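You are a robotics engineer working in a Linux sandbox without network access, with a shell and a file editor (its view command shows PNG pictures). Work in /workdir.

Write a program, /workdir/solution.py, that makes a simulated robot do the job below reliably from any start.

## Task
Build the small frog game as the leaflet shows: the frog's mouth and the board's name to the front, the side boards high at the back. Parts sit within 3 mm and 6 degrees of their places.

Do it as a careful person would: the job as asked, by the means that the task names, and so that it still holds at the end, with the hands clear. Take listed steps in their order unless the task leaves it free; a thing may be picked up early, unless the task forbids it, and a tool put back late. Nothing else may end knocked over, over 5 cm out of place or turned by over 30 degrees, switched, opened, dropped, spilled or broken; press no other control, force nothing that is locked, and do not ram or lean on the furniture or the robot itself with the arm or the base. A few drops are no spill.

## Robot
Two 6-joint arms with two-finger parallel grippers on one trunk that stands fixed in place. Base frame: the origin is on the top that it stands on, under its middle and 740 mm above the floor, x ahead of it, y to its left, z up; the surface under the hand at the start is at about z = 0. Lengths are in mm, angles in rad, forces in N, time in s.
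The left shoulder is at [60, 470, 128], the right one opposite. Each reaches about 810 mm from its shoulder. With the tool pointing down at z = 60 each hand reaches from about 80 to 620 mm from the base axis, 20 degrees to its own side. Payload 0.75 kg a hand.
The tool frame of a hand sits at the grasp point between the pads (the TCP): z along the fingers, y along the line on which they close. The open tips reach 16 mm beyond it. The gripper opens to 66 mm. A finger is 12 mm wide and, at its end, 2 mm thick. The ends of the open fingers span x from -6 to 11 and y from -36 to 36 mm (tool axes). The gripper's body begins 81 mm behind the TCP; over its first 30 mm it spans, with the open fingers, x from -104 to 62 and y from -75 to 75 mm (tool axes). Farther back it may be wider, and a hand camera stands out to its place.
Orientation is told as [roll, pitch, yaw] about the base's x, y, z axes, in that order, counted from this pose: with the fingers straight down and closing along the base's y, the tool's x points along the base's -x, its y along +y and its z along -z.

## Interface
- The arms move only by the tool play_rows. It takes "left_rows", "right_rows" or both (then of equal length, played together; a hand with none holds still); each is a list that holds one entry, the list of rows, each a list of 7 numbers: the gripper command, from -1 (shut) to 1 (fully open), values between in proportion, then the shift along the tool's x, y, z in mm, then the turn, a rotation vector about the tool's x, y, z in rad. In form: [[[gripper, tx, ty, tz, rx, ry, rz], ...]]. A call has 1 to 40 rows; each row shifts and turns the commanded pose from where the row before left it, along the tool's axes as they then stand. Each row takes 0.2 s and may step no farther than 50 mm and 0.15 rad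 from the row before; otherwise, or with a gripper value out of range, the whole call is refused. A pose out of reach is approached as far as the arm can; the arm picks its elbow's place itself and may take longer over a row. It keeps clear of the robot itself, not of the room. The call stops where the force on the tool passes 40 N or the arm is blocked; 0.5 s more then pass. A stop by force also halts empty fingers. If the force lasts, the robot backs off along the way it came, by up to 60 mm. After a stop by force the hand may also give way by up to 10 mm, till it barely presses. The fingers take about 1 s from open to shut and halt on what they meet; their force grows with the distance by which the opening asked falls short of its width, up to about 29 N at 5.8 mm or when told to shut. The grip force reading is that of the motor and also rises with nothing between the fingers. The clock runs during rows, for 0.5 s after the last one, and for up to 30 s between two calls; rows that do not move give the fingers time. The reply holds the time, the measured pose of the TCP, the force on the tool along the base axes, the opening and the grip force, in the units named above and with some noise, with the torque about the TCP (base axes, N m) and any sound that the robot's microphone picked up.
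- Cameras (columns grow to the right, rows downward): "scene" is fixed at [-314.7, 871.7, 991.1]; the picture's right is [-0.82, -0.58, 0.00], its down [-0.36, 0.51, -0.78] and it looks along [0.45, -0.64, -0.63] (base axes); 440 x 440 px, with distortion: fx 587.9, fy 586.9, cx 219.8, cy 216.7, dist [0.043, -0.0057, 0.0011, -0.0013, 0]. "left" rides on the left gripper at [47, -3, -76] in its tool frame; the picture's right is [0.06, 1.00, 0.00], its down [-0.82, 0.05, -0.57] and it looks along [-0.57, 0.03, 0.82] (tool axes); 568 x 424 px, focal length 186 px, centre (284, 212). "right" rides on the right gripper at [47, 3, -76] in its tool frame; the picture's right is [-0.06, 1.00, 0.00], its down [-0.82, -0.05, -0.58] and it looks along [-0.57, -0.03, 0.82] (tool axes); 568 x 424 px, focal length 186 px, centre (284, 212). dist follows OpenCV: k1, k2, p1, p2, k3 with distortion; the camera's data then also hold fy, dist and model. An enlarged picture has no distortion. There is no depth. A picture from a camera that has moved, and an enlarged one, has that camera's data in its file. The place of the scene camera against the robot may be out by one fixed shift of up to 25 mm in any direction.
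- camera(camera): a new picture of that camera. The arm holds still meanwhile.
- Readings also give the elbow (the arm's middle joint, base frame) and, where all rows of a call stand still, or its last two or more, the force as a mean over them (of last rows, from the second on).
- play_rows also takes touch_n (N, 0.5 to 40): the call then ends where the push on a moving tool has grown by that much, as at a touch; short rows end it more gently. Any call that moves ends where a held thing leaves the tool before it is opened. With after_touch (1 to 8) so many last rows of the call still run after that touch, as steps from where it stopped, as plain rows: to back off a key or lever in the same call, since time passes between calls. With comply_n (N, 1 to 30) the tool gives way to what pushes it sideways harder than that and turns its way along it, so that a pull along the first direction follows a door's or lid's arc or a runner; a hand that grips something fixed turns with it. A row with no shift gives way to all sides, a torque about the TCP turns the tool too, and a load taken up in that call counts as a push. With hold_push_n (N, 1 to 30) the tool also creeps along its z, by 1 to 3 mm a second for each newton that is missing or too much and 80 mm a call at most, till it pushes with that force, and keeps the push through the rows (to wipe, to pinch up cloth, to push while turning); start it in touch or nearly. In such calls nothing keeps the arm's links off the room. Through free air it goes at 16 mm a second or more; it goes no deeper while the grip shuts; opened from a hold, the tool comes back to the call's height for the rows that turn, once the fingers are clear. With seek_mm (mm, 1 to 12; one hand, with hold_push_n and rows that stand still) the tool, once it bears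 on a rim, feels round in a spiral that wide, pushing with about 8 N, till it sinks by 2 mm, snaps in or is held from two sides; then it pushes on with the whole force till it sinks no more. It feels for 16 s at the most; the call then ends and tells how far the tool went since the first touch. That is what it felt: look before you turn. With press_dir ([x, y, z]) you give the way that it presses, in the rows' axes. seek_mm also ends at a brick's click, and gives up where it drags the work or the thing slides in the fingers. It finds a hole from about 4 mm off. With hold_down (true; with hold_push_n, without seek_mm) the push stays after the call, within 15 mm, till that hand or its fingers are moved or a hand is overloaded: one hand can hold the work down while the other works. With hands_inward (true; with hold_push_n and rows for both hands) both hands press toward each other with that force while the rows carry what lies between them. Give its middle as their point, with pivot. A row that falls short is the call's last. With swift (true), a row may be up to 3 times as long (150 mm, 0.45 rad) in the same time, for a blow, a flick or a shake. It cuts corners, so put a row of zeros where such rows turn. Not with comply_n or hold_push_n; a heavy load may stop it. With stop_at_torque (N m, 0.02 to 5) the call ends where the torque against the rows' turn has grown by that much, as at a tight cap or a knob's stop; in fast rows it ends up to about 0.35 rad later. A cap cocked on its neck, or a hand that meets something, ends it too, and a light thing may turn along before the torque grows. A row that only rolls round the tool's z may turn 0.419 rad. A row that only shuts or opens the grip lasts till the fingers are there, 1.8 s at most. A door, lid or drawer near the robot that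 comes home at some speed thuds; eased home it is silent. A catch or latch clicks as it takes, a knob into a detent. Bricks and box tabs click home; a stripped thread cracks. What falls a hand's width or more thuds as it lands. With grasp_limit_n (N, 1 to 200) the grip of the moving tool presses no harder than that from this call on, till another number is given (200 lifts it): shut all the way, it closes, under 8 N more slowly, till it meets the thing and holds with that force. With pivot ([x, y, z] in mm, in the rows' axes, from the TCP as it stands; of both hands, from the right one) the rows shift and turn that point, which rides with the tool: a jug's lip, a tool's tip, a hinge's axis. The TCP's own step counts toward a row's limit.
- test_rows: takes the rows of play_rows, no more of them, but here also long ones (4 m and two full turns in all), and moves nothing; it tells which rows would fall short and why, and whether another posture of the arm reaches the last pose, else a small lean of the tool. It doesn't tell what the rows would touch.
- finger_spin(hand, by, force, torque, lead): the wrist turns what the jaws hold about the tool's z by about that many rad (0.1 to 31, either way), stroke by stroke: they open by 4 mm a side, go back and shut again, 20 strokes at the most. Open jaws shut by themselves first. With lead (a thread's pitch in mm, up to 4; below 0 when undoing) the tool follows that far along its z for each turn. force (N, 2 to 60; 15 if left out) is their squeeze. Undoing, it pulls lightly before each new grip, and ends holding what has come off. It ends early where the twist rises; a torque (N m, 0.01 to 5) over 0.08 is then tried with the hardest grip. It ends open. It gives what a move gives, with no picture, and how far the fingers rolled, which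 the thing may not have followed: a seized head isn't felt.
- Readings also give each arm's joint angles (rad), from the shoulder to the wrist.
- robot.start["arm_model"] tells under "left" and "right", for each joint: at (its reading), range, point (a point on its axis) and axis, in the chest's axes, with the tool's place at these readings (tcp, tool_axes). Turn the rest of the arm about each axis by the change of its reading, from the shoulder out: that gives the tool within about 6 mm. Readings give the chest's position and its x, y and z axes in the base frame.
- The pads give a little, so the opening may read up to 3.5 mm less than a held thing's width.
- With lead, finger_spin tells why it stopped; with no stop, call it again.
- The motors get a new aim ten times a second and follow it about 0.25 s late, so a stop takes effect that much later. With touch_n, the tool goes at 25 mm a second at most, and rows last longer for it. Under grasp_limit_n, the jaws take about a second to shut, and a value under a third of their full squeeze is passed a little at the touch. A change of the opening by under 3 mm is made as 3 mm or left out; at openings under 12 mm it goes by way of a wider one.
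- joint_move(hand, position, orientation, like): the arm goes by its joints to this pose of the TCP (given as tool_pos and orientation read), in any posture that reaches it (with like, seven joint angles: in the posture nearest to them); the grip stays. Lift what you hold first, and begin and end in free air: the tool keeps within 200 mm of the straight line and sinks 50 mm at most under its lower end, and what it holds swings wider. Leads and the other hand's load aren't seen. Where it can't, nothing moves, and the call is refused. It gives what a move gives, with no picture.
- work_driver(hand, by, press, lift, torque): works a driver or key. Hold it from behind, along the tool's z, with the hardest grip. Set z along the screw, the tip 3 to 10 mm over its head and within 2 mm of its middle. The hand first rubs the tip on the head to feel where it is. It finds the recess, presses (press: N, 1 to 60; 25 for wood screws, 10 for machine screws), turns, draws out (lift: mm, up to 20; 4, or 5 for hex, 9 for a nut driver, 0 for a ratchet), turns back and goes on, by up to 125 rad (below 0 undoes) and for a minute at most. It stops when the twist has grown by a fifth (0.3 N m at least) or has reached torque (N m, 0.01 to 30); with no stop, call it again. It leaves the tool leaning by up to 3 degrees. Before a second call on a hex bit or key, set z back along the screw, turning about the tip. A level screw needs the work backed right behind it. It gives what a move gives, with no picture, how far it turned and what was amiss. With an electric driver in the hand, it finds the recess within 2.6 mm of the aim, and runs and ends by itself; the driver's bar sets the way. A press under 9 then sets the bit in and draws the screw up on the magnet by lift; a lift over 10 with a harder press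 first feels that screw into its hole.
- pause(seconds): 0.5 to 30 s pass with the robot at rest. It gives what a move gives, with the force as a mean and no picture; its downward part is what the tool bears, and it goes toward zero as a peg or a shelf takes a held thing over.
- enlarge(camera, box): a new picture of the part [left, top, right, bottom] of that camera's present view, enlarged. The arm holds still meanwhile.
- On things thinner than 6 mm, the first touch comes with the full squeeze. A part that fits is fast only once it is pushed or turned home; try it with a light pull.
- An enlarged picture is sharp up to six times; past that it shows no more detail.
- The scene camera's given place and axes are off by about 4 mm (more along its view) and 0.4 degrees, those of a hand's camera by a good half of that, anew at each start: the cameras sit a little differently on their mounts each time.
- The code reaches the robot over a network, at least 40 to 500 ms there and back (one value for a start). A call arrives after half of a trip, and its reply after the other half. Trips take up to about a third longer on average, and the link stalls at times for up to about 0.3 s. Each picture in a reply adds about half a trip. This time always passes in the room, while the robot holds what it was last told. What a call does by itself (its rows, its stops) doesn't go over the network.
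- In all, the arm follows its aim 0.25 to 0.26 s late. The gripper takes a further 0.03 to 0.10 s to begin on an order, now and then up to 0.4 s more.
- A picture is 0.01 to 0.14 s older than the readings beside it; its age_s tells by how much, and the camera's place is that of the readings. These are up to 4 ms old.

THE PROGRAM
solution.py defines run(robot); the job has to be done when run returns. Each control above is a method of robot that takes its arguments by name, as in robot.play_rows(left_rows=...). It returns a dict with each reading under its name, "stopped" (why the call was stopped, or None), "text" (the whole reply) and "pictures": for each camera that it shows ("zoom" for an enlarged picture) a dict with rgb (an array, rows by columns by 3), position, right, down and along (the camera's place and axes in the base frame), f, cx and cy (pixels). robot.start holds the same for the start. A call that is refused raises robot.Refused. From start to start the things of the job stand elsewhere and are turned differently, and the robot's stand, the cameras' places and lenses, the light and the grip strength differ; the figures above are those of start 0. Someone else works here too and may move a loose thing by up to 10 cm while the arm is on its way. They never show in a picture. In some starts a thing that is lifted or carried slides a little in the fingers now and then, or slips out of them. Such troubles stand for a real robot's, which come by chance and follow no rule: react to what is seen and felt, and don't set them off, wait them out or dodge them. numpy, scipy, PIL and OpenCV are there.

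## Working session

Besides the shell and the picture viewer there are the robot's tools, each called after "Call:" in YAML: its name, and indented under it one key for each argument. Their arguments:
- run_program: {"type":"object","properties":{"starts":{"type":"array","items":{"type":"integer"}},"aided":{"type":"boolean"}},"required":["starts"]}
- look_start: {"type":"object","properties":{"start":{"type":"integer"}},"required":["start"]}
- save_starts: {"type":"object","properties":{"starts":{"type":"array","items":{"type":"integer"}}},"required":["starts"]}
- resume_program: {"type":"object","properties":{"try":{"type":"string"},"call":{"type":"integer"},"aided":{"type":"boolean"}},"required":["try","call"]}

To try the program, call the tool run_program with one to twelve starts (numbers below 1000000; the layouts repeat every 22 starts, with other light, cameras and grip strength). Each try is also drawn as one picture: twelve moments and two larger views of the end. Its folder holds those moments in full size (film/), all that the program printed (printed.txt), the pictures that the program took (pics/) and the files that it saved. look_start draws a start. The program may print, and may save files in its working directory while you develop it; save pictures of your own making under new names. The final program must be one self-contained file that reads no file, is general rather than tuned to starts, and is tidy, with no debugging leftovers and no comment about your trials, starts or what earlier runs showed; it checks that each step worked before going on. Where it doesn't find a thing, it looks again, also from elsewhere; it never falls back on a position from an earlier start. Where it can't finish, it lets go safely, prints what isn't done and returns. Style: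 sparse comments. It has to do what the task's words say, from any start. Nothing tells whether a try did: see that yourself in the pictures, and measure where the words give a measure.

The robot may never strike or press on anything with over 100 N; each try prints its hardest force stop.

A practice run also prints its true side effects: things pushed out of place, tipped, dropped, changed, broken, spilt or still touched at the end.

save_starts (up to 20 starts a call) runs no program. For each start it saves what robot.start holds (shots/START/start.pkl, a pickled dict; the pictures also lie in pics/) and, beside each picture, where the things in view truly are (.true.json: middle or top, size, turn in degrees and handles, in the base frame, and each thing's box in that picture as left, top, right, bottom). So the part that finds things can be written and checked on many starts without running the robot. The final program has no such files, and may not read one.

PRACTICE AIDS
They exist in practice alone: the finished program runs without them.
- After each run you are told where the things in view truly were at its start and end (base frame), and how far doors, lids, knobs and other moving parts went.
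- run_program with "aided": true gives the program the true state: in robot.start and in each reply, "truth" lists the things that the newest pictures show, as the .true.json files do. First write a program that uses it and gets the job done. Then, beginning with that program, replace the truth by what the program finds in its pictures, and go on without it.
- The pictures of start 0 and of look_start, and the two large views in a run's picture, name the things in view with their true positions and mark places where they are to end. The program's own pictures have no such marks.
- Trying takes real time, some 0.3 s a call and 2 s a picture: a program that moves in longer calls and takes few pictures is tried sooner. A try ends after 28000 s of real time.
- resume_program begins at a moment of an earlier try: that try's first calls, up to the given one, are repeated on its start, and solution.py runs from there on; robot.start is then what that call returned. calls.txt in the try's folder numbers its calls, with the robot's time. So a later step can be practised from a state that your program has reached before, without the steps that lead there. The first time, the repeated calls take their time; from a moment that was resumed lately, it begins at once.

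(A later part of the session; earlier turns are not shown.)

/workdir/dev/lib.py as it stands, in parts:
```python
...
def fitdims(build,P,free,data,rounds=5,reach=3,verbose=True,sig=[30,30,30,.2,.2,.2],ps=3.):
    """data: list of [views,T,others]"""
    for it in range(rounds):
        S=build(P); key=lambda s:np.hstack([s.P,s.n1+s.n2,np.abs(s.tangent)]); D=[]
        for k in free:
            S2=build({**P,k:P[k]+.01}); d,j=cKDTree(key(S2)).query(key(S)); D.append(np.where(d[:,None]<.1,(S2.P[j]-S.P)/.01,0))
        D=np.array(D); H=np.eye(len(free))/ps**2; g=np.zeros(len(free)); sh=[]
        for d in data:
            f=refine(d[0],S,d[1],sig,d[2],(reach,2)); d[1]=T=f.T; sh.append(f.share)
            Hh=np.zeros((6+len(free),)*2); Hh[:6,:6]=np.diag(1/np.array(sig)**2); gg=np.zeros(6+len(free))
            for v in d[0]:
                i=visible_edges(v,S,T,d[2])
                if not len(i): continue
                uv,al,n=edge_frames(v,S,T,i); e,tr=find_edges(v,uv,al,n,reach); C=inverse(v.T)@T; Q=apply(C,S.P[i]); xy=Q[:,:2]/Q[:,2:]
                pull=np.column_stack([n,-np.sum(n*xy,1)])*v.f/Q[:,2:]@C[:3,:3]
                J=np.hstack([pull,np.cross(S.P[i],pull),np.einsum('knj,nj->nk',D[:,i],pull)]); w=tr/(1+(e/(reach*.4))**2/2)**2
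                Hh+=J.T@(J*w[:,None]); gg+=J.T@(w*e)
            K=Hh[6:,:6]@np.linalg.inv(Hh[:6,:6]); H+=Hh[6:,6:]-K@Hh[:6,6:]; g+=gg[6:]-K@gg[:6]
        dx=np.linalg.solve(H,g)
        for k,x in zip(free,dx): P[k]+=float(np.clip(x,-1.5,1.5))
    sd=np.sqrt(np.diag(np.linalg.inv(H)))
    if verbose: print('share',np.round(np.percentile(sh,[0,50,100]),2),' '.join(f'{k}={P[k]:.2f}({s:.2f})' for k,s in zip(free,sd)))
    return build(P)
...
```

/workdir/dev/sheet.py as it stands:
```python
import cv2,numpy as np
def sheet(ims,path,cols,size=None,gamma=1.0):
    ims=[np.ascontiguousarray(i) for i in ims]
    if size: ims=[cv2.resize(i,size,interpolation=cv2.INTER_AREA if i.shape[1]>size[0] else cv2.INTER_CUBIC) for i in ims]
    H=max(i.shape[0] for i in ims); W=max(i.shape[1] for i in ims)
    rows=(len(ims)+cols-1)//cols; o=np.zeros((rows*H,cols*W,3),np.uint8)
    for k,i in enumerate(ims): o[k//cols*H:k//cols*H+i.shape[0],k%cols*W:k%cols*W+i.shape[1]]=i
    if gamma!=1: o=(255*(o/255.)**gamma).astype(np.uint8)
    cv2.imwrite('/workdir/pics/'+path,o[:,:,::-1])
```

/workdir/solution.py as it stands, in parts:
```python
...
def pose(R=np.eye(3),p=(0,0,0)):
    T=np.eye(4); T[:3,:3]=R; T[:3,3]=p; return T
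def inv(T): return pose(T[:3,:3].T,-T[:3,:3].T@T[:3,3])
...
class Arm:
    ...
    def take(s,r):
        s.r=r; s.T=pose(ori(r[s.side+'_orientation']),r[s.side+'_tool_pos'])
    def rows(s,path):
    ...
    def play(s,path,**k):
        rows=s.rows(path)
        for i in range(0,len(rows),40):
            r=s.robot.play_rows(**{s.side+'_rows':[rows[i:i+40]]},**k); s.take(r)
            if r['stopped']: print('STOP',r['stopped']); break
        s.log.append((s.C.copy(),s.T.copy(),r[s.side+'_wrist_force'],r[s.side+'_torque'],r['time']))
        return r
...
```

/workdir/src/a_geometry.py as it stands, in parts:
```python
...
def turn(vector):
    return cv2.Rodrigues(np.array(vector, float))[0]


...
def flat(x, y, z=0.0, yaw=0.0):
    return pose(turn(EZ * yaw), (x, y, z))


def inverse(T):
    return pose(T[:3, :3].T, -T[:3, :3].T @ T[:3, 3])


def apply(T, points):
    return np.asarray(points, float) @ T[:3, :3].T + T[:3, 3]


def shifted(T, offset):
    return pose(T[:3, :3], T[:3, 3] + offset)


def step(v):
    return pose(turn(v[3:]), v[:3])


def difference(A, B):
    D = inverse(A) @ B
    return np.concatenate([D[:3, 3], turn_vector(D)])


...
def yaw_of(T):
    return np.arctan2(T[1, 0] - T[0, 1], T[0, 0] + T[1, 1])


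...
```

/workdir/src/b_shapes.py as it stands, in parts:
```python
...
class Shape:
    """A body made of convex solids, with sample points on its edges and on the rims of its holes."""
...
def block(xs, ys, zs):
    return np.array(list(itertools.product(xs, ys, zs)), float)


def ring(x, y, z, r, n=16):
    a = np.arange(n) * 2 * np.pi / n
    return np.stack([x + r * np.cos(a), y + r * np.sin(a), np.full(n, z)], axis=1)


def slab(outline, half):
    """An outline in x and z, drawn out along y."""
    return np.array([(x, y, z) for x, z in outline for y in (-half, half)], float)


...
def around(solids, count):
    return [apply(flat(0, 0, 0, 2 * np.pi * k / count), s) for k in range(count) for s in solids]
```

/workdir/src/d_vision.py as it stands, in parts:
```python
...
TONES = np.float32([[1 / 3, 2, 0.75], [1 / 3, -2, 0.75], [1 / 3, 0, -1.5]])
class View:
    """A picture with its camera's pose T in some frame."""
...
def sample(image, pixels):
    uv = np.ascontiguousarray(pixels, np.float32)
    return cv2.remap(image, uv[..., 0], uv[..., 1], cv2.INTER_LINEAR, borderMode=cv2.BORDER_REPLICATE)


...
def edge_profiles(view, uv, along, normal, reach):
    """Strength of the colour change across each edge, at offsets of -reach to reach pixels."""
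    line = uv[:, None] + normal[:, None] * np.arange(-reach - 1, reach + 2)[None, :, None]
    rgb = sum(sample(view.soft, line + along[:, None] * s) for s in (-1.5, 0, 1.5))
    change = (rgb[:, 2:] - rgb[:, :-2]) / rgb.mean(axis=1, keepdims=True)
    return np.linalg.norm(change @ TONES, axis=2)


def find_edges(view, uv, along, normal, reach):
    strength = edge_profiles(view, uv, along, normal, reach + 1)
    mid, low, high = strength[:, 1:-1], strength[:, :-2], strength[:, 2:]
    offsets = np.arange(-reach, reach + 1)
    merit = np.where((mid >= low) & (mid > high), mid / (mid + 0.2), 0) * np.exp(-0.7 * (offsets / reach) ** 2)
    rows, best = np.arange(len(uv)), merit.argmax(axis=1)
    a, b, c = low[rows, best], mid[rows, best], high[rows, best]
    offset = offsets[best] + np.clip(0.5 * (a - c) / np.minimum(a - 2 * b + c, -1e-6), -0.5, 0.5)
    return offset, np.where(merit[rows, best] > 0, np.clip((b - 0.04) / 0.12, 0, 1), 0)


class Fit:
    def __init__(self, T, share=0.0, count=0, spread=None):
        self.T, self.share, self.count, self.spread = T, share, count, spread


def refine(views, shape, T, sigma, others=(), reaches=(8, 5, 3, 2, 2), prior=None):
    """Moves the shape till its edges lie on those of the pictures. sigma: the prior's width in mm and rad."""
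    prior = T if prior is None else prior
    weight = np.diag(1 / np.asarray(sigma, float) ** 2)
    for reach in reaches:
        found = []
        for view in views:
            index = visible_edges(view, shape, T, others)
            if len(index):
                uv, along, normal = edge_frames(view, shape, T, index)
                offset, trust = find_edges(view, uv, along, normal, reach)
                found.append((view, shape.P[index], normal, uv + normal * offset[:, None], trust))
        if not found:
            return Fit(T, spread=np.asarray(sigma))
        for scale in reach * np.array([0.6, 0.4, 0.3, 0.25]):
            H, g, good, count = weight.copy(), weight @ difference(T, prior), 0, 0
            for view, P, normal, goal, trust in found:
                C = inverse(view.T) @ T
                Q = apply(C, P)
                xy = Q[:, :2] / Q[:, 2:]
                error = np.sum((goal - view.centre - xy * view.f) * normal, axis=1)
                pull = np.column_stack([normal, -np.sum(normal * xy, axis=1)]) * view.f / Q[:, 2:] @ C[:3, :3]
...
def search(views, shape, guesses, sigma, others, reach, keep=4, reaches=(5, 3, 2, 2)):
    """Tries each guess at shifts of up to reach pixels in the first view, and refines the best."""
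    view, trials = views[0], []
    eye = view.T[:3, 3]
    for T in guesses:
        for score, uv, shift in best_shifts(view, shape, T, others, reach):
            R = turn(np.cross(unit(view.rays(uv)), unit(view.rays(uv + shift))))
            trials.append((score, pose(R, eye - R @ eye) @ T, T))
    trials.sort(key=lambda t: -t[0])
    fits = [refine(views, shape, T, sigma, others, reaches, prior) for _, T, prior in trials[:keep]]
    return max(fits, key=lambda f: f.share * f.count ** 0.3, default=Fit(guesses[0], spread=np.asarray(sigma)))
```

```bash
cd /workdir
cat > src/c_models.py <<'E'

# ------------------------------------------------------------------- parts
# Each part's origin is the middle of its underside; the box's is the middle of its top, its front toward -y.

BOX_TOP = 70.0
HOLES = [(s * 92, y) for s in (1, -1) for y in (75, 15, -60)] + [(0, 80), (0, -65)]
CORNERS = [(sx * 143, sy * 118) for sy in (1, -1) for sx in (1, -1)]


def make_box():
    tenon = np.vstack([block((-4.8, 4.8), (-4.8, 4.8), (0, 16)), block((-3.8, 3.8), (-3.8, 3.8), (18,))])
    solids = [block((-160.2, 160.2), (-135.2, 135.2), (-0.2, 0))] + [tenon + (x, y, 0) for x, y in CORNERS]
    return Shape(solids, [(x, y, 0, 16.7, 10) for x, y in HOLES], spacing=5)


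def make_frog():
    solids = [block((-39, 39), (-24, 24), (0, 5)), egg((0, 6, 20), (20.5, 18.6, 16)),
              egg((0, -17, 28), (17.7, 17, 6), -0.1), egg((0, -10, 44), (18.2, 17, 6), -0.6)]
    for s in (1, -1):
        solids += [egg((s * 11.5, -11, 54), (6, 6, 6)), egg((s * 18, 10.8, 14.6), (6.3, 14, 10.6), -0.4)]
    return Shape(solids, [(s * 31, 0, 5, 3.45, 5) for s in (1, -1)])


def make_stand():
    upright = [block((25.2, 30.8), (-11, 11), (5, 29.4))]
    for s in (1, -1):
        upright.append(np.vstack([block((25.2, 30.8), (s * 3.75, s * 11), (29.4, 38)),
                                  block((25.2, 30.8), (s * 7, s * 11), (42.4,))]))
    holes = [(0, 0, 5, 17, 5), (39, 0, 5, 3.45, 5), (-39, 0, 5, 3.45, 5)]
    return Shape([block((-46, 46), (-23, 23), (0, 5))] + around(upright, 2), holes)


def make_wheel():
    axle = np.vstack([ring(0, 0, z, 2.9, 14) for z in (-36, 36)])[:, [2, 0, 1]] + (0, 0, 15)
    paddles = block((-23.1, 23.1), (-20.2, 20.2), (-0.85, 0.85))
    return Shape([axle] + [apply(pose(turn(EX * s * np.pi / 4), (0, 0, 15)), paddles) for s in (1, -1)])


def make_bridge():
    a = np.linspace(0, np.pi, 13)
    arch = [slab([(r * np.cos(t), 18 + r * np.sin(t)) for t in a[i:i + 2] for r in (17.6, 20.5)], 9) for i in range(12)]
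    leg = [block((17.6, 20.5), (-9, 9), (0, 18)), block((17.6, 33), (-9, 9), (0, 5))]
    return Shape(arch + around(leg, 2), [(s * 26, 0, 5, 3.45, 5) for s in (1, -1)])


def make_post():
    pillar = np.vstack([block((3.6, 13), (3.6, 13), (0, 66)), block((5.6, 13), (5.6, 13), (70,))])
    core = np.vstack([block((-8, 8), (-8, 8), (0, 66)), block((-6, 6), (-6, 6), (70,))])
    return Shape(around([pillar], 4) + [core])


def make_name_board():
    top = [(134 * u, 108 - 40 * u * u) for u in np.linspace(-1, 1, 25)]
    return Shape([slab([(-134, 0), (134, 0)] + top, 3)], spacing=4)


def make_side_board():
    return Shape([slab([(-109, 0), (109, 0), (109, 68), (80, 68), (-109, 40)], 3)], spacing=4)


BOX = make_box()
SHAPES = dict(frog=make_frog(), stand=make_stand(), wheel=make_wheel(), bridge=make_bridge(), post=make_post(),
              name=make_name_board(), side=make_side_board())
FINGER = Shape([np.vstack([block((-6, 11), (0, 3), (16,)), block((-25, 25), (0, 42), (-81,))])], spacing=6)
PALM = Shape([block((-104, 20), (-75, 75), (-81, -111))], spacing=12)

E
cat > src/e_arm.py <<'E'

# -------------------------------------------------------------------- arms

UPPER_ARM, ELBOW_BEND, FOREARM, HAND = 305.85, 0.1959, 300.0, 199.8
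JOINT_LOW = np.array([-2.95, -1.7, 0.42, -2.9, 0.15, -2.95])
JOINT_HIGH = np.array([2.95, 1.17, 3.0, 2.9, 2.13, 2.95])
FULL_OPEN = 66.0


class Trouble(Exception):
    pass


class Stopped(Trouble):
    pass


def forward(shoulder, q):
    R = turn(EZ * q[0])
    p = shoulder + R @ turn(EY * (q[1] + ELBOW_BEND)) @ EZ * UPPER_ARM
    R = R @ turn(EY * (q[1] + q[2]))
    p = p + R @ EZ * FOREARM
    R = R @ turn(EZ * q[3]) @ turn(EY * q[4]) @ turn(EZ * q[5])
    return pose(R, p + R @ EZ * HAND)


def joints(shoulder, T):
    """The joint angles for a pose of the tool; past its reach the arm is stretched."""
    w = T[:3, 3] - T[:3, 2] * HAND - shoulder
    c = np.clip((w @ w - UPPER_ARM ** 2 - FOREARM ** 2) / (2 * UPPER_ARM * FOREARM), -1, 1)
    bend = np.arccos(c)
    lift = np.arctan2(np.hypot(w[0], w[1]), w[2]) - np.arctan2(FOREARM * np.sin(bend), UPPER_ARM + FOREARM * c)
    swing = np.arctan2(w[1], w[0])
    M = (turn(EZ * swing) @ turn(EY * (lift + bend))).T @ T[:3, :3]
    return np.array([swing, lift - ELBOW_BEND, bend + ELBOW_BEND, np.arctan2(M[1, 2], M[0, 2]),
                     np.arccos(np.clip(M[2, 2], -1, 1)), np.arctan2(M[2, 1], -M[2, 0])])


class Friction:
    """Tracks, for each joint, how far the command must lead: a sag plus a play in the direction of travel."""

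    def __init__(self):
        self.state = np.array([[0, 0, 0, 0, -8, 0], [5, 10, 4, 2, 2, 4]]).T * 1e-3
        self.cov = np.array([np.diag([10e-3, 0.3 * play]) ** 2 for play in self.state[:, 1]])
        self.noise = np.array([1.2, 1.5, 2.5, 2.5, 3.5, 2]) * 1e-3

    def lead(self, way):
        return self.state[:, 0] + self.state[:, 1] * way

    def unsettle(self, amount):
        self.cov[:, 0, 0] += amount ** 2

    def learn(self, lead, way):
        for j in np.flatnonzero(np.abs(way) > 0.5):
            h = np.array([1, np.sign(way[j])])
            gain = self.cov[j] @ h / (h @ self.cov[j] @ h + self.noise[j] ** 2)
            self.state[j] += gain * (lead[j] - h @ self.state[j])
            self.cov[j] -= np.outer(gain, h @ self.cov[j])
        self.state[:, 1] = np.maximum(self.state[:, 1], 0)


class Arm:
    # Unknowns: six joint offsets, the camera's seat, the shoulder's seat, the bending of shoulder and elbow.
    UNKNOWN = np.array([0.02] * 3 + [0.04] * 3 + [1.8] * 3 + [0.004] * 3 + [2] * 3 + [0.004] * 2 + [0.004] * 2)

    def __init__(self, robot, side):
        self.robot, self.side = robot, side
        start = robot.start
        self.shoulder = np.add(start["chest position"], start["arm_model"][side]["point"][1])
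        self.error = np.zeros(len(self.UNKNOWN))
        self.friction = Friction()
        self.opening = FULL_OPEN
        self.take(start)
        self.mount = inverse(self.read) @ View(start["pictures"][side]).T
        self.command = pose(DOWN, self.read[:3, 3])

    def take(self, reply):
        R = Rotation.from_euler("xyz", reply[self.side + "_orientation"]).as_matrix() @ DOWN
        self.read = pose(R, reply[self.side + "_tool_pos"])
        self.width = reply[self.side + "_grip_width"]
        self.force = np.array(reply[self.side + "_wrist_force"])

    @property
    def q(self):
        return joints(self.shoulder, self.read)

    @property
    def tool(self):
        return self.true_pose(self.q, self.error)

    def true_pose(self, q, error):
        upper, fore = np.sin(q[1] + ELBOW_BEND), np.sin(q[1] + q[2])
        bending = [0, error[17] * (upper + 0.7 * fore), error[18] * fore, 0, 0, 0]
        seat = pose(turn([error[15], error[16], 0]), self.shoulder + error[12:15])
        return seat @ forward(np.zeros(3), q + error[:6] + bending)

    def lens(self, error=None):
        return self.mount @ step((self.error if error is None else error)[6:12])

    def solve(self, T):
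        goal = joints(self.shoulder, T)
        q = goal - self.error[:6]
        for _ in range(2):
            q = q + (goal - joints(self.shoulder, self.true_pose(q, self.error)) + np.pi) % (2 * np.pi) - np.pi
        return q

    def slack(self, T):
        """The least room to a joint's end, in rad; negative when out of reach."""
        q = joints(self.shoulder, T) - self.error[:6]
        return min((q - JOINT_LOW).min(), (JOINT_HIGH - q).min())

    def fingers(self, T=None, width=None, margin=1.5):
        T = self.tool if T is None else T
        half = (self.width if width is None else width) / 2
        return [(FINGER, T @ flat(0, half), margin), (FINGER, T @ np.diag([1, -1, 1, 1]) @ flat(0, half), margin),
                (PALM, T, margin)]

    def play(self, commands, **options):
        rows, last = [], self.command
        grip = float(np.clip(2 * self.opening / FULL_OPEN - 1, -1, 1))
        for T in commands:
            d = difference(last, T)
            n = int(max(np.linalg.norm(d[:3]) / 48, np.linalg.norm(d[3:]) / 0.145)) + 1
            for k in range(n):
                rows.append([grip, *map(float, turn(d[3:] * k / n).T @ d[:3] / n), *map(float, d[3:] / n)])
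            last = T
        for i in range(0, len(rows), 40):
            reply = self.robot.play_rows(**{self.side + "_rows": [rows[i:i + 40]]}, **options)
            self.take(reply)
            if reply["stopped"]:
                self.command = forward(self.shoulder, self.q + self.friction.lead(0))
                self.friction.unsettle(0.01)
                raise Stopped(reply["stopped"])
        self.command = last

    def follow(self, poses, free=True, **options):
        """Takes the tool through these true poses, one a row."""
        last = start = self.q
        way, commands = np.zeros(6), []
        for T in poses:
            q = self.solve(T)
            moved = np.abs(q - last) > 0.0012
            way, last = np.where(moved, np.sign(q - last), way), np.where(moved, q, last)
            commands.append(forward(self.shoulder, q + self.friction.lead(way)))
        self.play(commands, **options)
        if free:
            self.friction.unsettle(0.0012 + 0.006 * min(np.abs(last - start).max(), 1))
            self.friction.learn(joints(self.shoulder, self.command) - self.q, way)

    def line(self, T, pace=15.0, **options):
        self.follow(line(self.tool, T, pace), **options)

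    def settle(self, T, tolerance=1.0, point=(0, 0, 0), tries=4, height=2.0):
        for _ in range(tries):
            now = self.tool
            off = apply(T, point) - apply(now, point)
            if np.hypot(*off[:2]) < tolerance and abs(off[2]) < height and np.abs(difference(now, T)[3:]).max() < 0.012:
                return
            self.follow([T, T])

    def relax(self):
        self.play([forward(self.shoulder, self.q + self.friction.lead(0))] * 2)

    def grip(self, opening):
        self.opening = opening
        self.play([self.command])

    def look(self, box=None):
        """A picture, whole or enlarged, with the camera's true pose."""
        if box is None:
            picture = self.robot.camera(camera=self.side)["pictures"][self.side]
        else:
            picture = self.robot.enlarge(camera=self.side, box=[float(v) for v in box])["pictures"]["zoom"]
        view = View(picture)
        self.read = view.T @ inverse(self.mount)
        view.T = self.tool @ self.lens()
        return view

    def look_at(self, points, border=8.0):
        whole = self.robot.start["pictures"][self.side]
        size = np.array(whole["rgb"].shape[1::-1], float)
        P = apply(inverse(self.tool @ self.lens()), points)
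        depth = np.maximum(P[:, 2:], 20)
        uv = np.clip(P[:, :2] / depth * whole["f"] + (whole["cx"], whole["cy"]), 0, size)
        part = np.clip(((np.ptp(uv, axis=0) + 2 * border * whole["f"] / depth.mean()) / size).max(), 1 / 4, 1)
        corner = np.clip((uv.min(0) + uv.max(0) - size * part) / 2, 0, size * (1 - part))
        return self.look() if part > 0.9 else self.look([*corner, *(corner + size * part)])


def eased(n):
    t = np.arange(1, n + 1) / n
    return t if n < 4 else 0.5 * t + 0.25 * (1 - np.cos(np.pi * t))


def line(A, B, pace=15.0):
    d = difference(A, B)
    n = int(max(np.linalg.norm(d[:3]) / pace, np.linalg.norm(d[3:]) / 0.1)) + 1
    return [A @ step(d * t) for t in eased(n)]


def sweep(arm, A, B, pace=32.0):
    """A path round the shoulder on which the joints turn evenly."""
    qa, qb = (joints(arm.shoulder, T) for T in (A, B))
    ends = [T[:3, 3] - arm.shoulder for T in (A, B)]
    a, b = (np.array([np.arctan2(p[1], p[0]), np.hypot(p[0], p[1]), p[2]]) for p in ends)
    length = np.linalg.norm((b - a) * [max(a[1], b[1]), 1, 1])
    n = int(max(length / pace, np.abs(qb - qa).max() / 0.11)) + 1
    poses = []
    for t in eased(n):
        swing, radius, z = a + (b - a) * t
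        poses.append(pose(forward(arm.shoulder, qa + (qb - qa) * t)[:3, :3],
                          arm.shoulder + (radius * np.cos(swing), radius * np.sin(swing), z)))
    return poses[:-1] + [B]


class Calibration:
    """A Kalman filter over the box's place and both arms' unknowns, fed with sightings of the box."""

    def __init__(self, arms):
        self.arms = arms
        self.place = np.zeros(3)
        self.cov = np.diag(np.concatenate([[1, 1, 1]] + [Arm.UNKNOWN] * len(arms)) ** 2)

    @property
    def box(self):
        return flat(self.place[0], self.place[1], BOX_TOP, self.place[2])

    def put_box(self, T):
        self.place = np.array([T[0, 3], T[1, 3], yaw_of(T)])
        self.cov[:3], self.cov[:, :3] = 0, 0
        self.cov[:3, :3] = np.diag([30, 30, 0.2]) ** 2

    def linearise(self, arm, seen):
        """The sighting's departure from what is expected, and how that hangs on the unknowns."""
        q, n = arm.q, len(Arm.UNKNOWN)

        def departure(x):
            camera = arm.true_pose(q, x[3:]) @ arm.lens(x[3:])
            return difference(inverse(camera) @ flat(x[0], x[1], BOX_TOP, x[2]), seen)

        x = np.concatenate([self.place, arm.error])
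        off, J = departure(x), np.zeros((6, len(self.cov)))
        columns = np.concatenate([np.arange(3), 3 + self.arms.index(arm) * n + np.arange(n)])
        for column, dx in zip(columns, np.eye(len(x)) * 1e-5):
            J[:, column] = (off - departure(x + dx)) / 1e-5
        return off, J

    def doubt(self, arm):
        """How far the box may seem to lie from where it is expected, in mm and rad."""
        _, J = self.linearise(arm, inverse(arm.tool @ arm.lens()) @ self.box)
        return np.sqrt(np.diag(J @ self.cov @ J.T))

    def update(self, arm, seen, cov):
        """seen: the box in the camera's frame. Tells whether it agrees with the earlier sightings."""
        off, J = self.linearise(arm, seen)
        S = J @ self.cov @ J.T + 2 * cov + np.diag([0.4] * 3 + [0.002] * 3) ** 2
        if off @ np.linalg.solve(S, off) > 70:
            return False
        gain = self.cov @ J.T @ np.linalg.inv(S)
        change = gain @ off
        self.cov -= gain @ S @ gain.T
        self.place += change[:3]
        for each, error in zip(self.arms, change[3:].reshape(len(self.arms), -1)):
            each.error += error
        return True

E
python3 - <<'E'
s=open('/workdir/src/d_vision.py').read()
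s=s.replace('''    def __init__(self, T, share=0.0, count=0, spread=None):
        self.T, self.share, self.count, self.spread = T, share, count, spread''','''    """A pose, the share of the visible edge samples that were found there, their count and the covariance."""

    def __init__(self, T, share=0.0, count=0, cov=None):
        self.T, self.share, self.count, self.cov = T, share, count, cov''')
s=s.replace("Fit(T, spread=np.asarray(sigma))","Fit(T)").replace("np.sqrt(np.diag(np.linalg.inv(H)))","np.linalg.inv(H)").replace("Fit(guesses[0], spread=np.asarray(sigma))","Fit(guesses[0])")
a=s.index("    rgb = sum(sample(view.soft"); b=s.index("def find_edges")
s=s[:a]+'''    rgb = np.array([sample(view.soft, line + along[:, None] * s) for s in (-2.4, -1.2, 0, 1.2, 2.4)])
    change = ((rgb[:, :, 2:] - rgb[:, :, :-2]) / rgb.mean(axis=(0, 2), keepdims=True)) @ TONES
    return np.linalg.norm(change.mean(axis=0), axis=2), np.sqrt(change.var(axis=0).sum(axis=2))


'''+s[b:]
s=s.replace("Strength of the colour change across each edge, at","The colour change across each edge and its scatter along it, at")
a=s.index("def find_edges"); b=s.index("class Fit")
s=s[:a]+'''def find_edges(view, uv, along, normal, reach):
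    strength, scatter = edge_profiles(view, uv, along, normal, reach + 1)
    mid, low, high = strength[:, 1:-1], strength[:, :-2], strength[:, 2:]
    grain = np.median(scatter, axis=1, keepdims=True)
    clear = np.maximum(mid - 0.02 - grain - 0.5 * scatter[:, 1:-1], 0)
    offsets = np.arange(-reach, reach + 1)
    merit = np.where((mid >= low) & (mid > high), clear / (clear + 0.2), 0) * np.exp(-0.7 * (offsets / reach) ** 2)
    rows, best = np.arange(len(uv)), merit.argmax(axis=1)
    a, b, c = low[rows, best], mid[rows, best], high[rows, best]
    offset = offsets[best] + np.clip(0.5 * (a - c) / np.minimum(a - 2 * b + c, -1e-6), -0.5, 0.5)
    return offset, np.where(merit[rows, best] > 0, np.minimum(clear[rows, best] / 0.1, 1), 0)


'''+s[b:]
open('/workdir/src/d_vision.py','w').write(s)
E
cat > dev/ex1.py <<'E'
import pickle,time
LOG=[]
def keep(tag,arm,view,**k): LOG.append(dict(tag=tag,side=arm.side,rgb=view.rgb,f=view.f,centre=view.centre,T=view.T,tool=arm.tool,width=arm.width,**k))
def see_box(cal,arm):
    v=arm.look(); eye=v.T[:3,3]; d=cal.doubt(arm); wide=d[:3].max()>3
    gs=[pose(turn(v.T[:3,2]*a),eye-turn(v.T[:3,2]*a)@eye)@shifted(cal.box,[0,0,dz]) for a in ((-.08,-.04,0,.04,.08) if wide else (0,)) for dz in ((-8,0,8) if wide else (0,))]
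    f=search([v],BOX,gs,[30,30,30,.2,.2,.2],arm.fingers(),35 if wide else 10,6,(8,6,4,3,2,2))
    d0=difference(cal.box,f.T); ok=f.share>.6 and cal.update(arm,inverse(v.T)@f.T,f.cov)
    print(arm.side,'box %.2f %d'%(f.share,f.count),ok,np.round(d0[:3],1),np.round(d0[3:]/DEG,2),np.round(d[:3],1)); keep('box',arm,v,fit=f.T)
    return f
def go(arm,T):
    arm.follow(sweep(arm,arm.tool,T)); o=difference(T,arm.tool); print('  go',np.round(o[:3],1),np.round(o[3:]/DEG,1))
def run(robot):
    t0=time.time()
    L,R=Arm(robot,'left'),Arm(robot,'right'); cal=Calibration([L,R]); TR={}
    for t in robot.start['truth']: TR.setdefault(t['name'].split()[-2 if 'board' in t['name'].split()[-1] else -1],flat(*t['centre'][:2],t['foot_top_z'][0],t['yaw']*DEG))
    cal.put_box(TR['box']); park={a:pose(DOWN,[300,a.shoulder[1],260]) for a in (L,R)}
    for a in (L,R): go(a,park[a])
    for a in (L,R):
        s=np.sign(a.shoulder[1]); c=cal.box[:3,3]
        for dx,dy,z,yaw,tilt in ((-40,100,230,-.9,0),(30,90,170,-2.2,.2),(-90,40,170,.5,.3),(-20,60,200,-1,.5)):
            p=np.array([c[0]+dx,c[1]+s*dy,z]); az=np.arctan2(*(p-a.shoulder)[1::-1])
            go(a,pose(turn(EZ*az)@turn(-EY*tilt)@turn(EZ*(s*yaw-az))@DOWN,p)); see_box(cal,a)
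        go(a,park[a]); print(np.round(a.error,3),np.round(a.friction.state.T*1e3,1))
    print('real',time.time()-t0)
    side=lambda s,spin=0:turn(EX*s*80*DEG)@turn(EZ*(s*np.pi/2+spin))@DOWN
    watch=pose(side(-1),[300,120,270]); print('slack',L.slack(watch)); go(L,watch)
    for yaw,w in ((np.pi/2,66),(0,66),(np.pi/2,20)):
        R.grip(w); go(R,pose(turn(EZ*yaw)@DOWN,[300,-90,250])); keep('gripper',L,L.look_at(apply(R.tool,block((-100,70),(-75,75),(20,-150)))),other=R.tool,ow=R.width)
        keep('own',R,R.look(),fit=None)
    G=dict(frog=(flat(0,2,22+16,np.pi/2),62),stand=(flat(28,0,36,np.pi/2),30),wheel=(flat(0,0,18,0),50),bridge=(flat(0,0,36,0),40),post=(flat(0,0,58,0),46))
    for n,(g,w) in G.items():
        P=TR[n]; S=SHAPES[n]
        cands=[P@g@flat(0,0,0,k*np.pi)@pose(DOWN) for k in (0,1)]; T=max(cands,key=R.slack); g=inverse(P)@T
        go(R,pose(R.tool[:3,:3],[*R.tool[:2,3],250])); R.grip(w); go(R,shifted(T,[0,0,170])); R.line(shifted(T,[0,0,70]))
        v=R.look_at(apply(P,S.corners),15); f=search([v],S,[P@flat(0,0,0,a) for a in (-.03,0,.03)],[10,10,3,.02,.02,.1],R.fingers(),50,6,(8,5,3,2,2))
        d=difference(P,f.T); print(n,'fit %.2f %d'%(f.share,f.count),np.round(d[:3],1),np.round(d[3:]/DEG,1)); keep(n,R,v,fit=f.T)
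        T=flat(*f.T[:3,3],yaw_of(f.T))@g; R.line(shifted(T,[0,0,25])); R.settle(shifted(T,[0,0,25])); R.line(T,6); print(' at',np.round(difference(T,R.tool)[:3],1)); R.settle(T)
        held=inverse(R.tool)@f.T; R.grip(0); print(' width',R.width)
        R.line(shifted(T,[0,0,100]))
        v=R.look_at(apply(R.tool@held,S.corners),10); f=search([v],S,[R.tool@held],[3,3,3,.1,.1,.1],R.fingers(),25,6,(8,5,3,2,2)); d=difference(R.tool@held,f.T)
        print(n,'held %.2f %d'%(f.share,f.count),np.round(d[:3],1),np.round(d[3:]/DEG,1),R.width); keep(n+' held',R,v,fit=f.T); held=inverse(R.tool)@f.T
        up=shifted(T,[0,0,200]); R.line(up)
        for Tv in (pose(turn(EZ*np.pi/2)@DOWN,[300,-20,300]),pose(turn(EZ*0)@DOWN,[300,-20,300]),pose(side(1),[300,-50,310])):
            go(R,Tv); keep(n+' seen',L,L.look_at(apply(R.tool@held,S.corners),12),fit=R.tool@held,other=R.tool,ow=R.width)
        go(R,pose(DOWN,[300,-150,280])); go(R,up); R.line(shifted(T,[0,0,15])); R.line(shifted(T,[0,0,-2]),4,free=False); R.relax(); R.grip(w); R.line(shifted(T,[0,0,100]))
    go(R,park[R]); go(L,pose(DOWN,[300,300,280])); go(L,park[L])
    watch=pose(side(1),[300,-100,290]); go(R,watch)
    for n,h in (('name',100),('side',50)):
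        P=TR[n]; S=SHAPES[n]; T=max([P@flat(0,0,h,k*np.pi)@pose(DOWN) for k in (0,1)],key=L.slack); L.grip(30); go(L,shifted(T,[0,0,150])); L.line(shifted(T,[0,0,50])); keep(n,L,L.look(),fit=P)
        L.line(T,8); L.settle(T); held=inverse(L.tool)@P; L.grip(0); print(n,L.width); L.line(shifted(T,[0,0,30]),6); up=shifted(T,[0,0,190]); L.line(up); keep(n+' held',L,L.look(),fit=L.tool@held)
        for yaw in (0,.5):
            go(L,pose(turn(EZ*yaw)@DOWN,[300,150,340])); keep(n+' seen',R,R.look_at(apply(L.tool@held,S.corners),12),fit=L.tool@held,other=L.tool,ow=L.width)
        go(L,up); L.line(shifted(T,[0,0,25])); L.settle(shifted(T,[0,0,25])); L.line(shifted(T,[0,0,-2]),4,free=False); L.relax(); L.grip(30); L.line(up)
    print('real',time.time()-t0)
    pickle.dump(LOG,open('log.pkl','wb'))
E
cat src/[a-e]_*.py dev/ex1.py > solution.py; python3 -c "import solution"
```

```text
(no output)
```

Call:
run_program:
  starts: [0]
  aided: true

```text
start 0: the program crashed; ended at 90 s after 46 calls; force stops 0; side effects: none; picture: runs/007_start0/film.png
truly, at the start (base frame, mm): frog game box middle [247.0, 73.0, 44.0], turned -83.0 degrees; grooved corner post middle [391.0, -274.0, 35.0], turned 93.0 degrees; grooved corner post middle [294.0, -349.0, 35.0], turned -101.0 degrees; grooved corner post middle [347.0, -326.0, 35.0], turned 46.0 degrees; grooved corner post middle [49.0, -306.0, 35.0], turned -89.0 degrees; green name board middle [311.0, 398.0, 60.0], turned 20.0 degrees; red side board middle [328.0, 353.0, 40.0], turned 20.0 degrees; red side board middle [344.0, 308.0, 40.0], turned 20.0 degrees; green iron frog middle [303.0, -185.0, 30.0], turned -58.0 degrees; black mill stand middle [467.0, -374.0, 22.0], turned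 150.0 degrees; brass paddle wheel middle [477.0, -235.0, 15.0], turned -145.0 degrees; black iron bridge middle [170.0, -218.0, 19.0], turned 119.0 degrees; black iron bridge middle [165.0, -360.0, 19.0], turned 20.0 degrees; frog game leaflet middle [591.0, 104.0, 133.0], turned -85.0 degrees; wooden board holder middle [328.0, 353.0, 10.0], turned -70.0 degrees
truly, at the end (base frame, mm): frog game box middle [247.0, 73.0, 44.0], turned -83.0 degrees; grooved corner post middle [391.0, -274.0, 35.0], turned 93.0 degrees; grooved corner post middle [294.0, -349.0, 35.0], turned -101.0 degrees; grooved corner post middle [347.0, -326.0, 35.0], turned 46.0 degrees; grooved corner post middle [49.0, -306.0, 35.0], turned -89.0 degrees; green name board middle [311.0, 398.0, 60.0], turned 20.0 degrees; red side board middle [328.0, 353.0, 40.0], turned 20.0 degrees; red side board middle [344.0, 308.0, 40.0], turned 20.0 degrees; green iron frog middle [302.0, -184.0, 30.0], turned -62.0 degrees; black mill stand middle [467.0, -374.0, 22.0], turned 150.0 degrees; brass paddle wheel middle [477.0, -235.0, 15.0], turned -145.0 degrees; black iron bridge middle [170.0, -218.0, 19.0], turned 119.0 degrees; black iron bridge middle [165.0, -360.0, 19.0], turned 20.0 degrees; frog game leaflet middle [591.0, 104.0, 133.0], turned -85.0 degrees; wooden board holder middle [328.0, 353.0, 10.0], turned -70.0 degrees
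rue [ 1.3 -2.5 -1.2] [-0.07 -0.03 -0.24] [4.  3.2 1.2]
  go [-0.5 -0.  -5.2] [0.7 0.2 0.5]
left box 0.96 483 True [ 1.1 -0.   0.1] [0.15 0.24 0.03] [1.4 1.9 0.7]
  go [-0.5 -0.9  0.4] [ 0.1  0.1 -0.2]
left box 0.92 505 True [-0.1  0.4 -0.8] [ 0.06 -0.15  0.03] [0.8 1.3 0.8]
  go [-5.9  1.6 -1.7] [-0.2 -0.6 -0.1]
[-0.001  0.006 -0.002 -0.001  0.009  0.021 -0.091  0.931  0.018  0.003
  0.001  0.001  0.014  0.008  0.271  0.002 -0.003  0.     0.   ] [[ -7.3  -6.7  26.3   3.2 -27.6 -16.8]
 [  4.2  11.8   4.6   2.    2.    4.2]]
  go [ 3.  -0.7  7.6] [ 0.2  1.2 -0. ]
right box 0.92 464 True [10.7  1.4 -6.3] [-2.6  -1.33 -0.49] [16.9 20.3 15.4]
  go [-1.7 -2.5 -2.9] [ 0.5  0.  -0.2]
right box 0.92 460 True [ 0.9  0.8 -0.8] [ 0.44 -0.    0.05] [3.1 2.6 1.1]
  go [-1.4 -0.1  1.5] [ 0.1  0.  -0.1]
right box 0.97 441 True [-1.7  0.4  0.3] [-0.17 -0.1   0.05] [1.2 1.5 0.7]
  go [ 0.5  0.6 -0.2] [-0.1  0.1  0.2]
right box 0.94 517 True [-0.3  0.2  0.3] [ 0.12  0.01 -0.06] [0.8 1.1 0.7]
  go [-0.4  0.7 -5.3] [ 0.2 -1.1 -0.1]
[ 1.800e-02 -5.000e-03  5.000e-03 -2.400e-02 -3.500e-02 -6.000e-03
 -9.670e-01  1.179e+00 -3.330e-01 -2.000e-03  1.000e-03  1.000e-03
 -3.610e-01  8.200e-02  1.180e-01 -0.000e+00 -3.000e-03 -1.000e-03
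  0.000e+00] [[ -5.1  -5.9  16.8   4.1 -20.    3.2]
 [  5.4  11.2   5.7   2.    2.    4.3]]
real 41.662800550460815
slack 0.8254207117394274
  go [ 7.2 -3.  -2.5] [-0.1  2.2 -2. ]
  go [-2.2  0.8  7.9] [-0.8  1.   0.1]
  go [-3.3 -2.2  2.7] [ 0.5  0.1 -0. ]
  go [-0.9  0.3 -2.4] [ 0.1 -0.5  0.3]
  go [ 0.4  1.2 -2.1] [ 0.2 -0.2 -0. ]
  go [ 0.5  0.5 -0.3] [ 0.1 -0.4 -0.2]
frog fit 0.71 333 [1.3 6.8 0.2] [ 0.8 -0.   0.3]
 at [ 1.2 -0.5  1.8]
 width 37.2
Traceback (most recent call last):
  File "solution.py", line 692, in run
    R.line(shifted(T,[0,0,100]))
    ~~~~~~^^^^^^^^^^^^^^^^^^^^^^
  File "solution.py", line 537, in line
    self.follow(line(self.tool, T, pace), **options)
    ~~~~~~~~~~~^^^^^^^^^^^^^^^^^^^^^^^^^^^^^^^^^^^^^
  File "solution.py", line 531, in follow
    self.play(commands, **options)
    ~~~~~~~~~^^^^^^^^^^^^^^^^^^^^^
  File "solution.py", line 519, in play
    raise Stopped(reply["stopped"])
<run_path>.Stopped: stopped in row 5 (right hand): the held thing left the tool; the commanded pose is now the measured one
```

```bash
cd /workdir; cat runs/007_start0/printed.txt | cut -c1-200
```

```text
  go [-3.4  2.9 -7.7] [0.1 0.4 0.4]
  go [-2.4 -0.2 -3.4] [ 0.1  0.4 -0.2]
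  go [ 7.  -2.   2.3] [-0.1  0.4  0.2]
left box 0.95 485 True [3.3 1.  3.4] [-0.19 -1.    0.86] [34.2 34.7 13.4]
  go [ 0.2 -1.6  1.7] [ 0.3 -0.1 -0.4]
left box 0.95 422 True [ 1.3 -2.5 -1.2] [-0.07 -0.03 -0.24] [4.  3.2 1.2]
  go [-0.5 -0.  -5.2] [0.7 0.2 0.5]
left box 0.96 483 True [ 1.1 -0.   0.1] [0.15 0.24 0.03] [1.4 1.9 0.7]
  go [-0.5 -0.9  0.4] [ 0.1  0.1 -0.2]
left box 0.92 505 True [-0.1  0.4 -0.8] [ 0.06 -0.15  0.03] [0.8 1.3 0.8]
  go [-5.9  1.6 -1.7] [-0.2 -0.6 -0.1]
[-0.001  0.006 -0.002 -0.001  0.009  0.021 -0.091  0.931  0.018  0.003
  0.001  0.001  0.014  0.008  0.271  0.002 -0.003  0.     0.   ] [[ -7.3  -6.7  26.3   3.2 -27.6 -16.8]
 [  4.2  11.8   4.6   2.    2.    4.2]]
  go [ 3.  -0.7  7.6] [ 0.2  1.2 -0. ]
right box 0.92 464 True [10.7  1.4 -6.3] [-2.6  -1.33 -0.49] [16.9 20.3 15.4]
  go [-1.7 -2.5 -2.9] [ 0.5  0.  -0.2]
right box 0.92 460 True [ 0.9  0.8 -0.8] [ 0.44 -0.    0.05] [3.1 2.6 1.1]
  go [-1.4 -0.1  1.5] [ 0.1  0.  -0.1]
right box 0.97 441 True [-1.7  0.4  0.3] [-0.17 -0.1   0.05] [1.2 1.5 0.7]
  go [ 0.5  0.6 -0.2] [-0.1  0.1  0.2]
right box 0.94 517 True [-0.3  0.2  0.3] [ 0.12  0.01 -0.06] [0.8 1.1 0.7]
  go [-0.4  0.7 -5.3] [ 0.2 -1.1 -0.1]
[ 1.800e-02 -5.000e-03  5.000e-03 -2.400e-02 -3.500e-02 -6.000e-03
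 -9.670e-01  1.179e+00 -3.330e-01 -2.000e-03  1.000e-03  1.000e-03
 -3.610e-01  8.200e-02  1.180e-01 -0.000e+00 -3.000e-03 -1.000e-03
  0.000e+00] [[ -5.1  -5.9  16.8   4.1 -20.    3.2]
 [  5.4  11.2   5.7   2.    2.    4.3]]
real 41.662800550460815
slack 0.8254207117394274
  go [ 7.2 -3.  -2.5] [-0.1  2.2 -2. ]
  go [-2.2  0.8  7.9] [-0.8  1.   0.1]
  go [-3.3 -2.2  2.7] [ 0.5  0.1 -0. ]
  go [-0.9  0.3 -2.4] [ 0.1 -0.5  0.3]
  go [ 0.4  1.2 -2.1] [ 0.2 -0.2 -0. ]
  go [ 0.5  0.5 -0.3] [ 0.1 -0.4 -0.2]
frog fit 0.71 333 [1.3 6.8 0.2] [ 0.8 -0.   0.3]
 at [ 1.2 -0.5  1.8]
 width 37.2
Traceback (most recent call last):
  File "solution.py", line 692, in run
    R.line(shifted(T,[0,0,100]))
    ~~~~~~^^^^^^^^^^^^^^^^^^^^^^
  File "solution.py", line 537, in line
    self.follow(line(self.tool, T, pace), **options)
    ~~~~~~~~~~~^^^^^^^^^^^^^^^^^^^^^^^^^^^^^^^^^^^^^
  File "solution.py", line 531, in follow
    self.play(commands, **options)
    ~~~~~~~~~^^^^^^^^^^^^^^^^^^^^^
  File "solution.py", line 519, in play
    raise Stopped(reply["stopped"])
<run_path>.Stopped: stopped in row 5 (right hand): the held thing left the tool; the commanded pose is now the measured one
```

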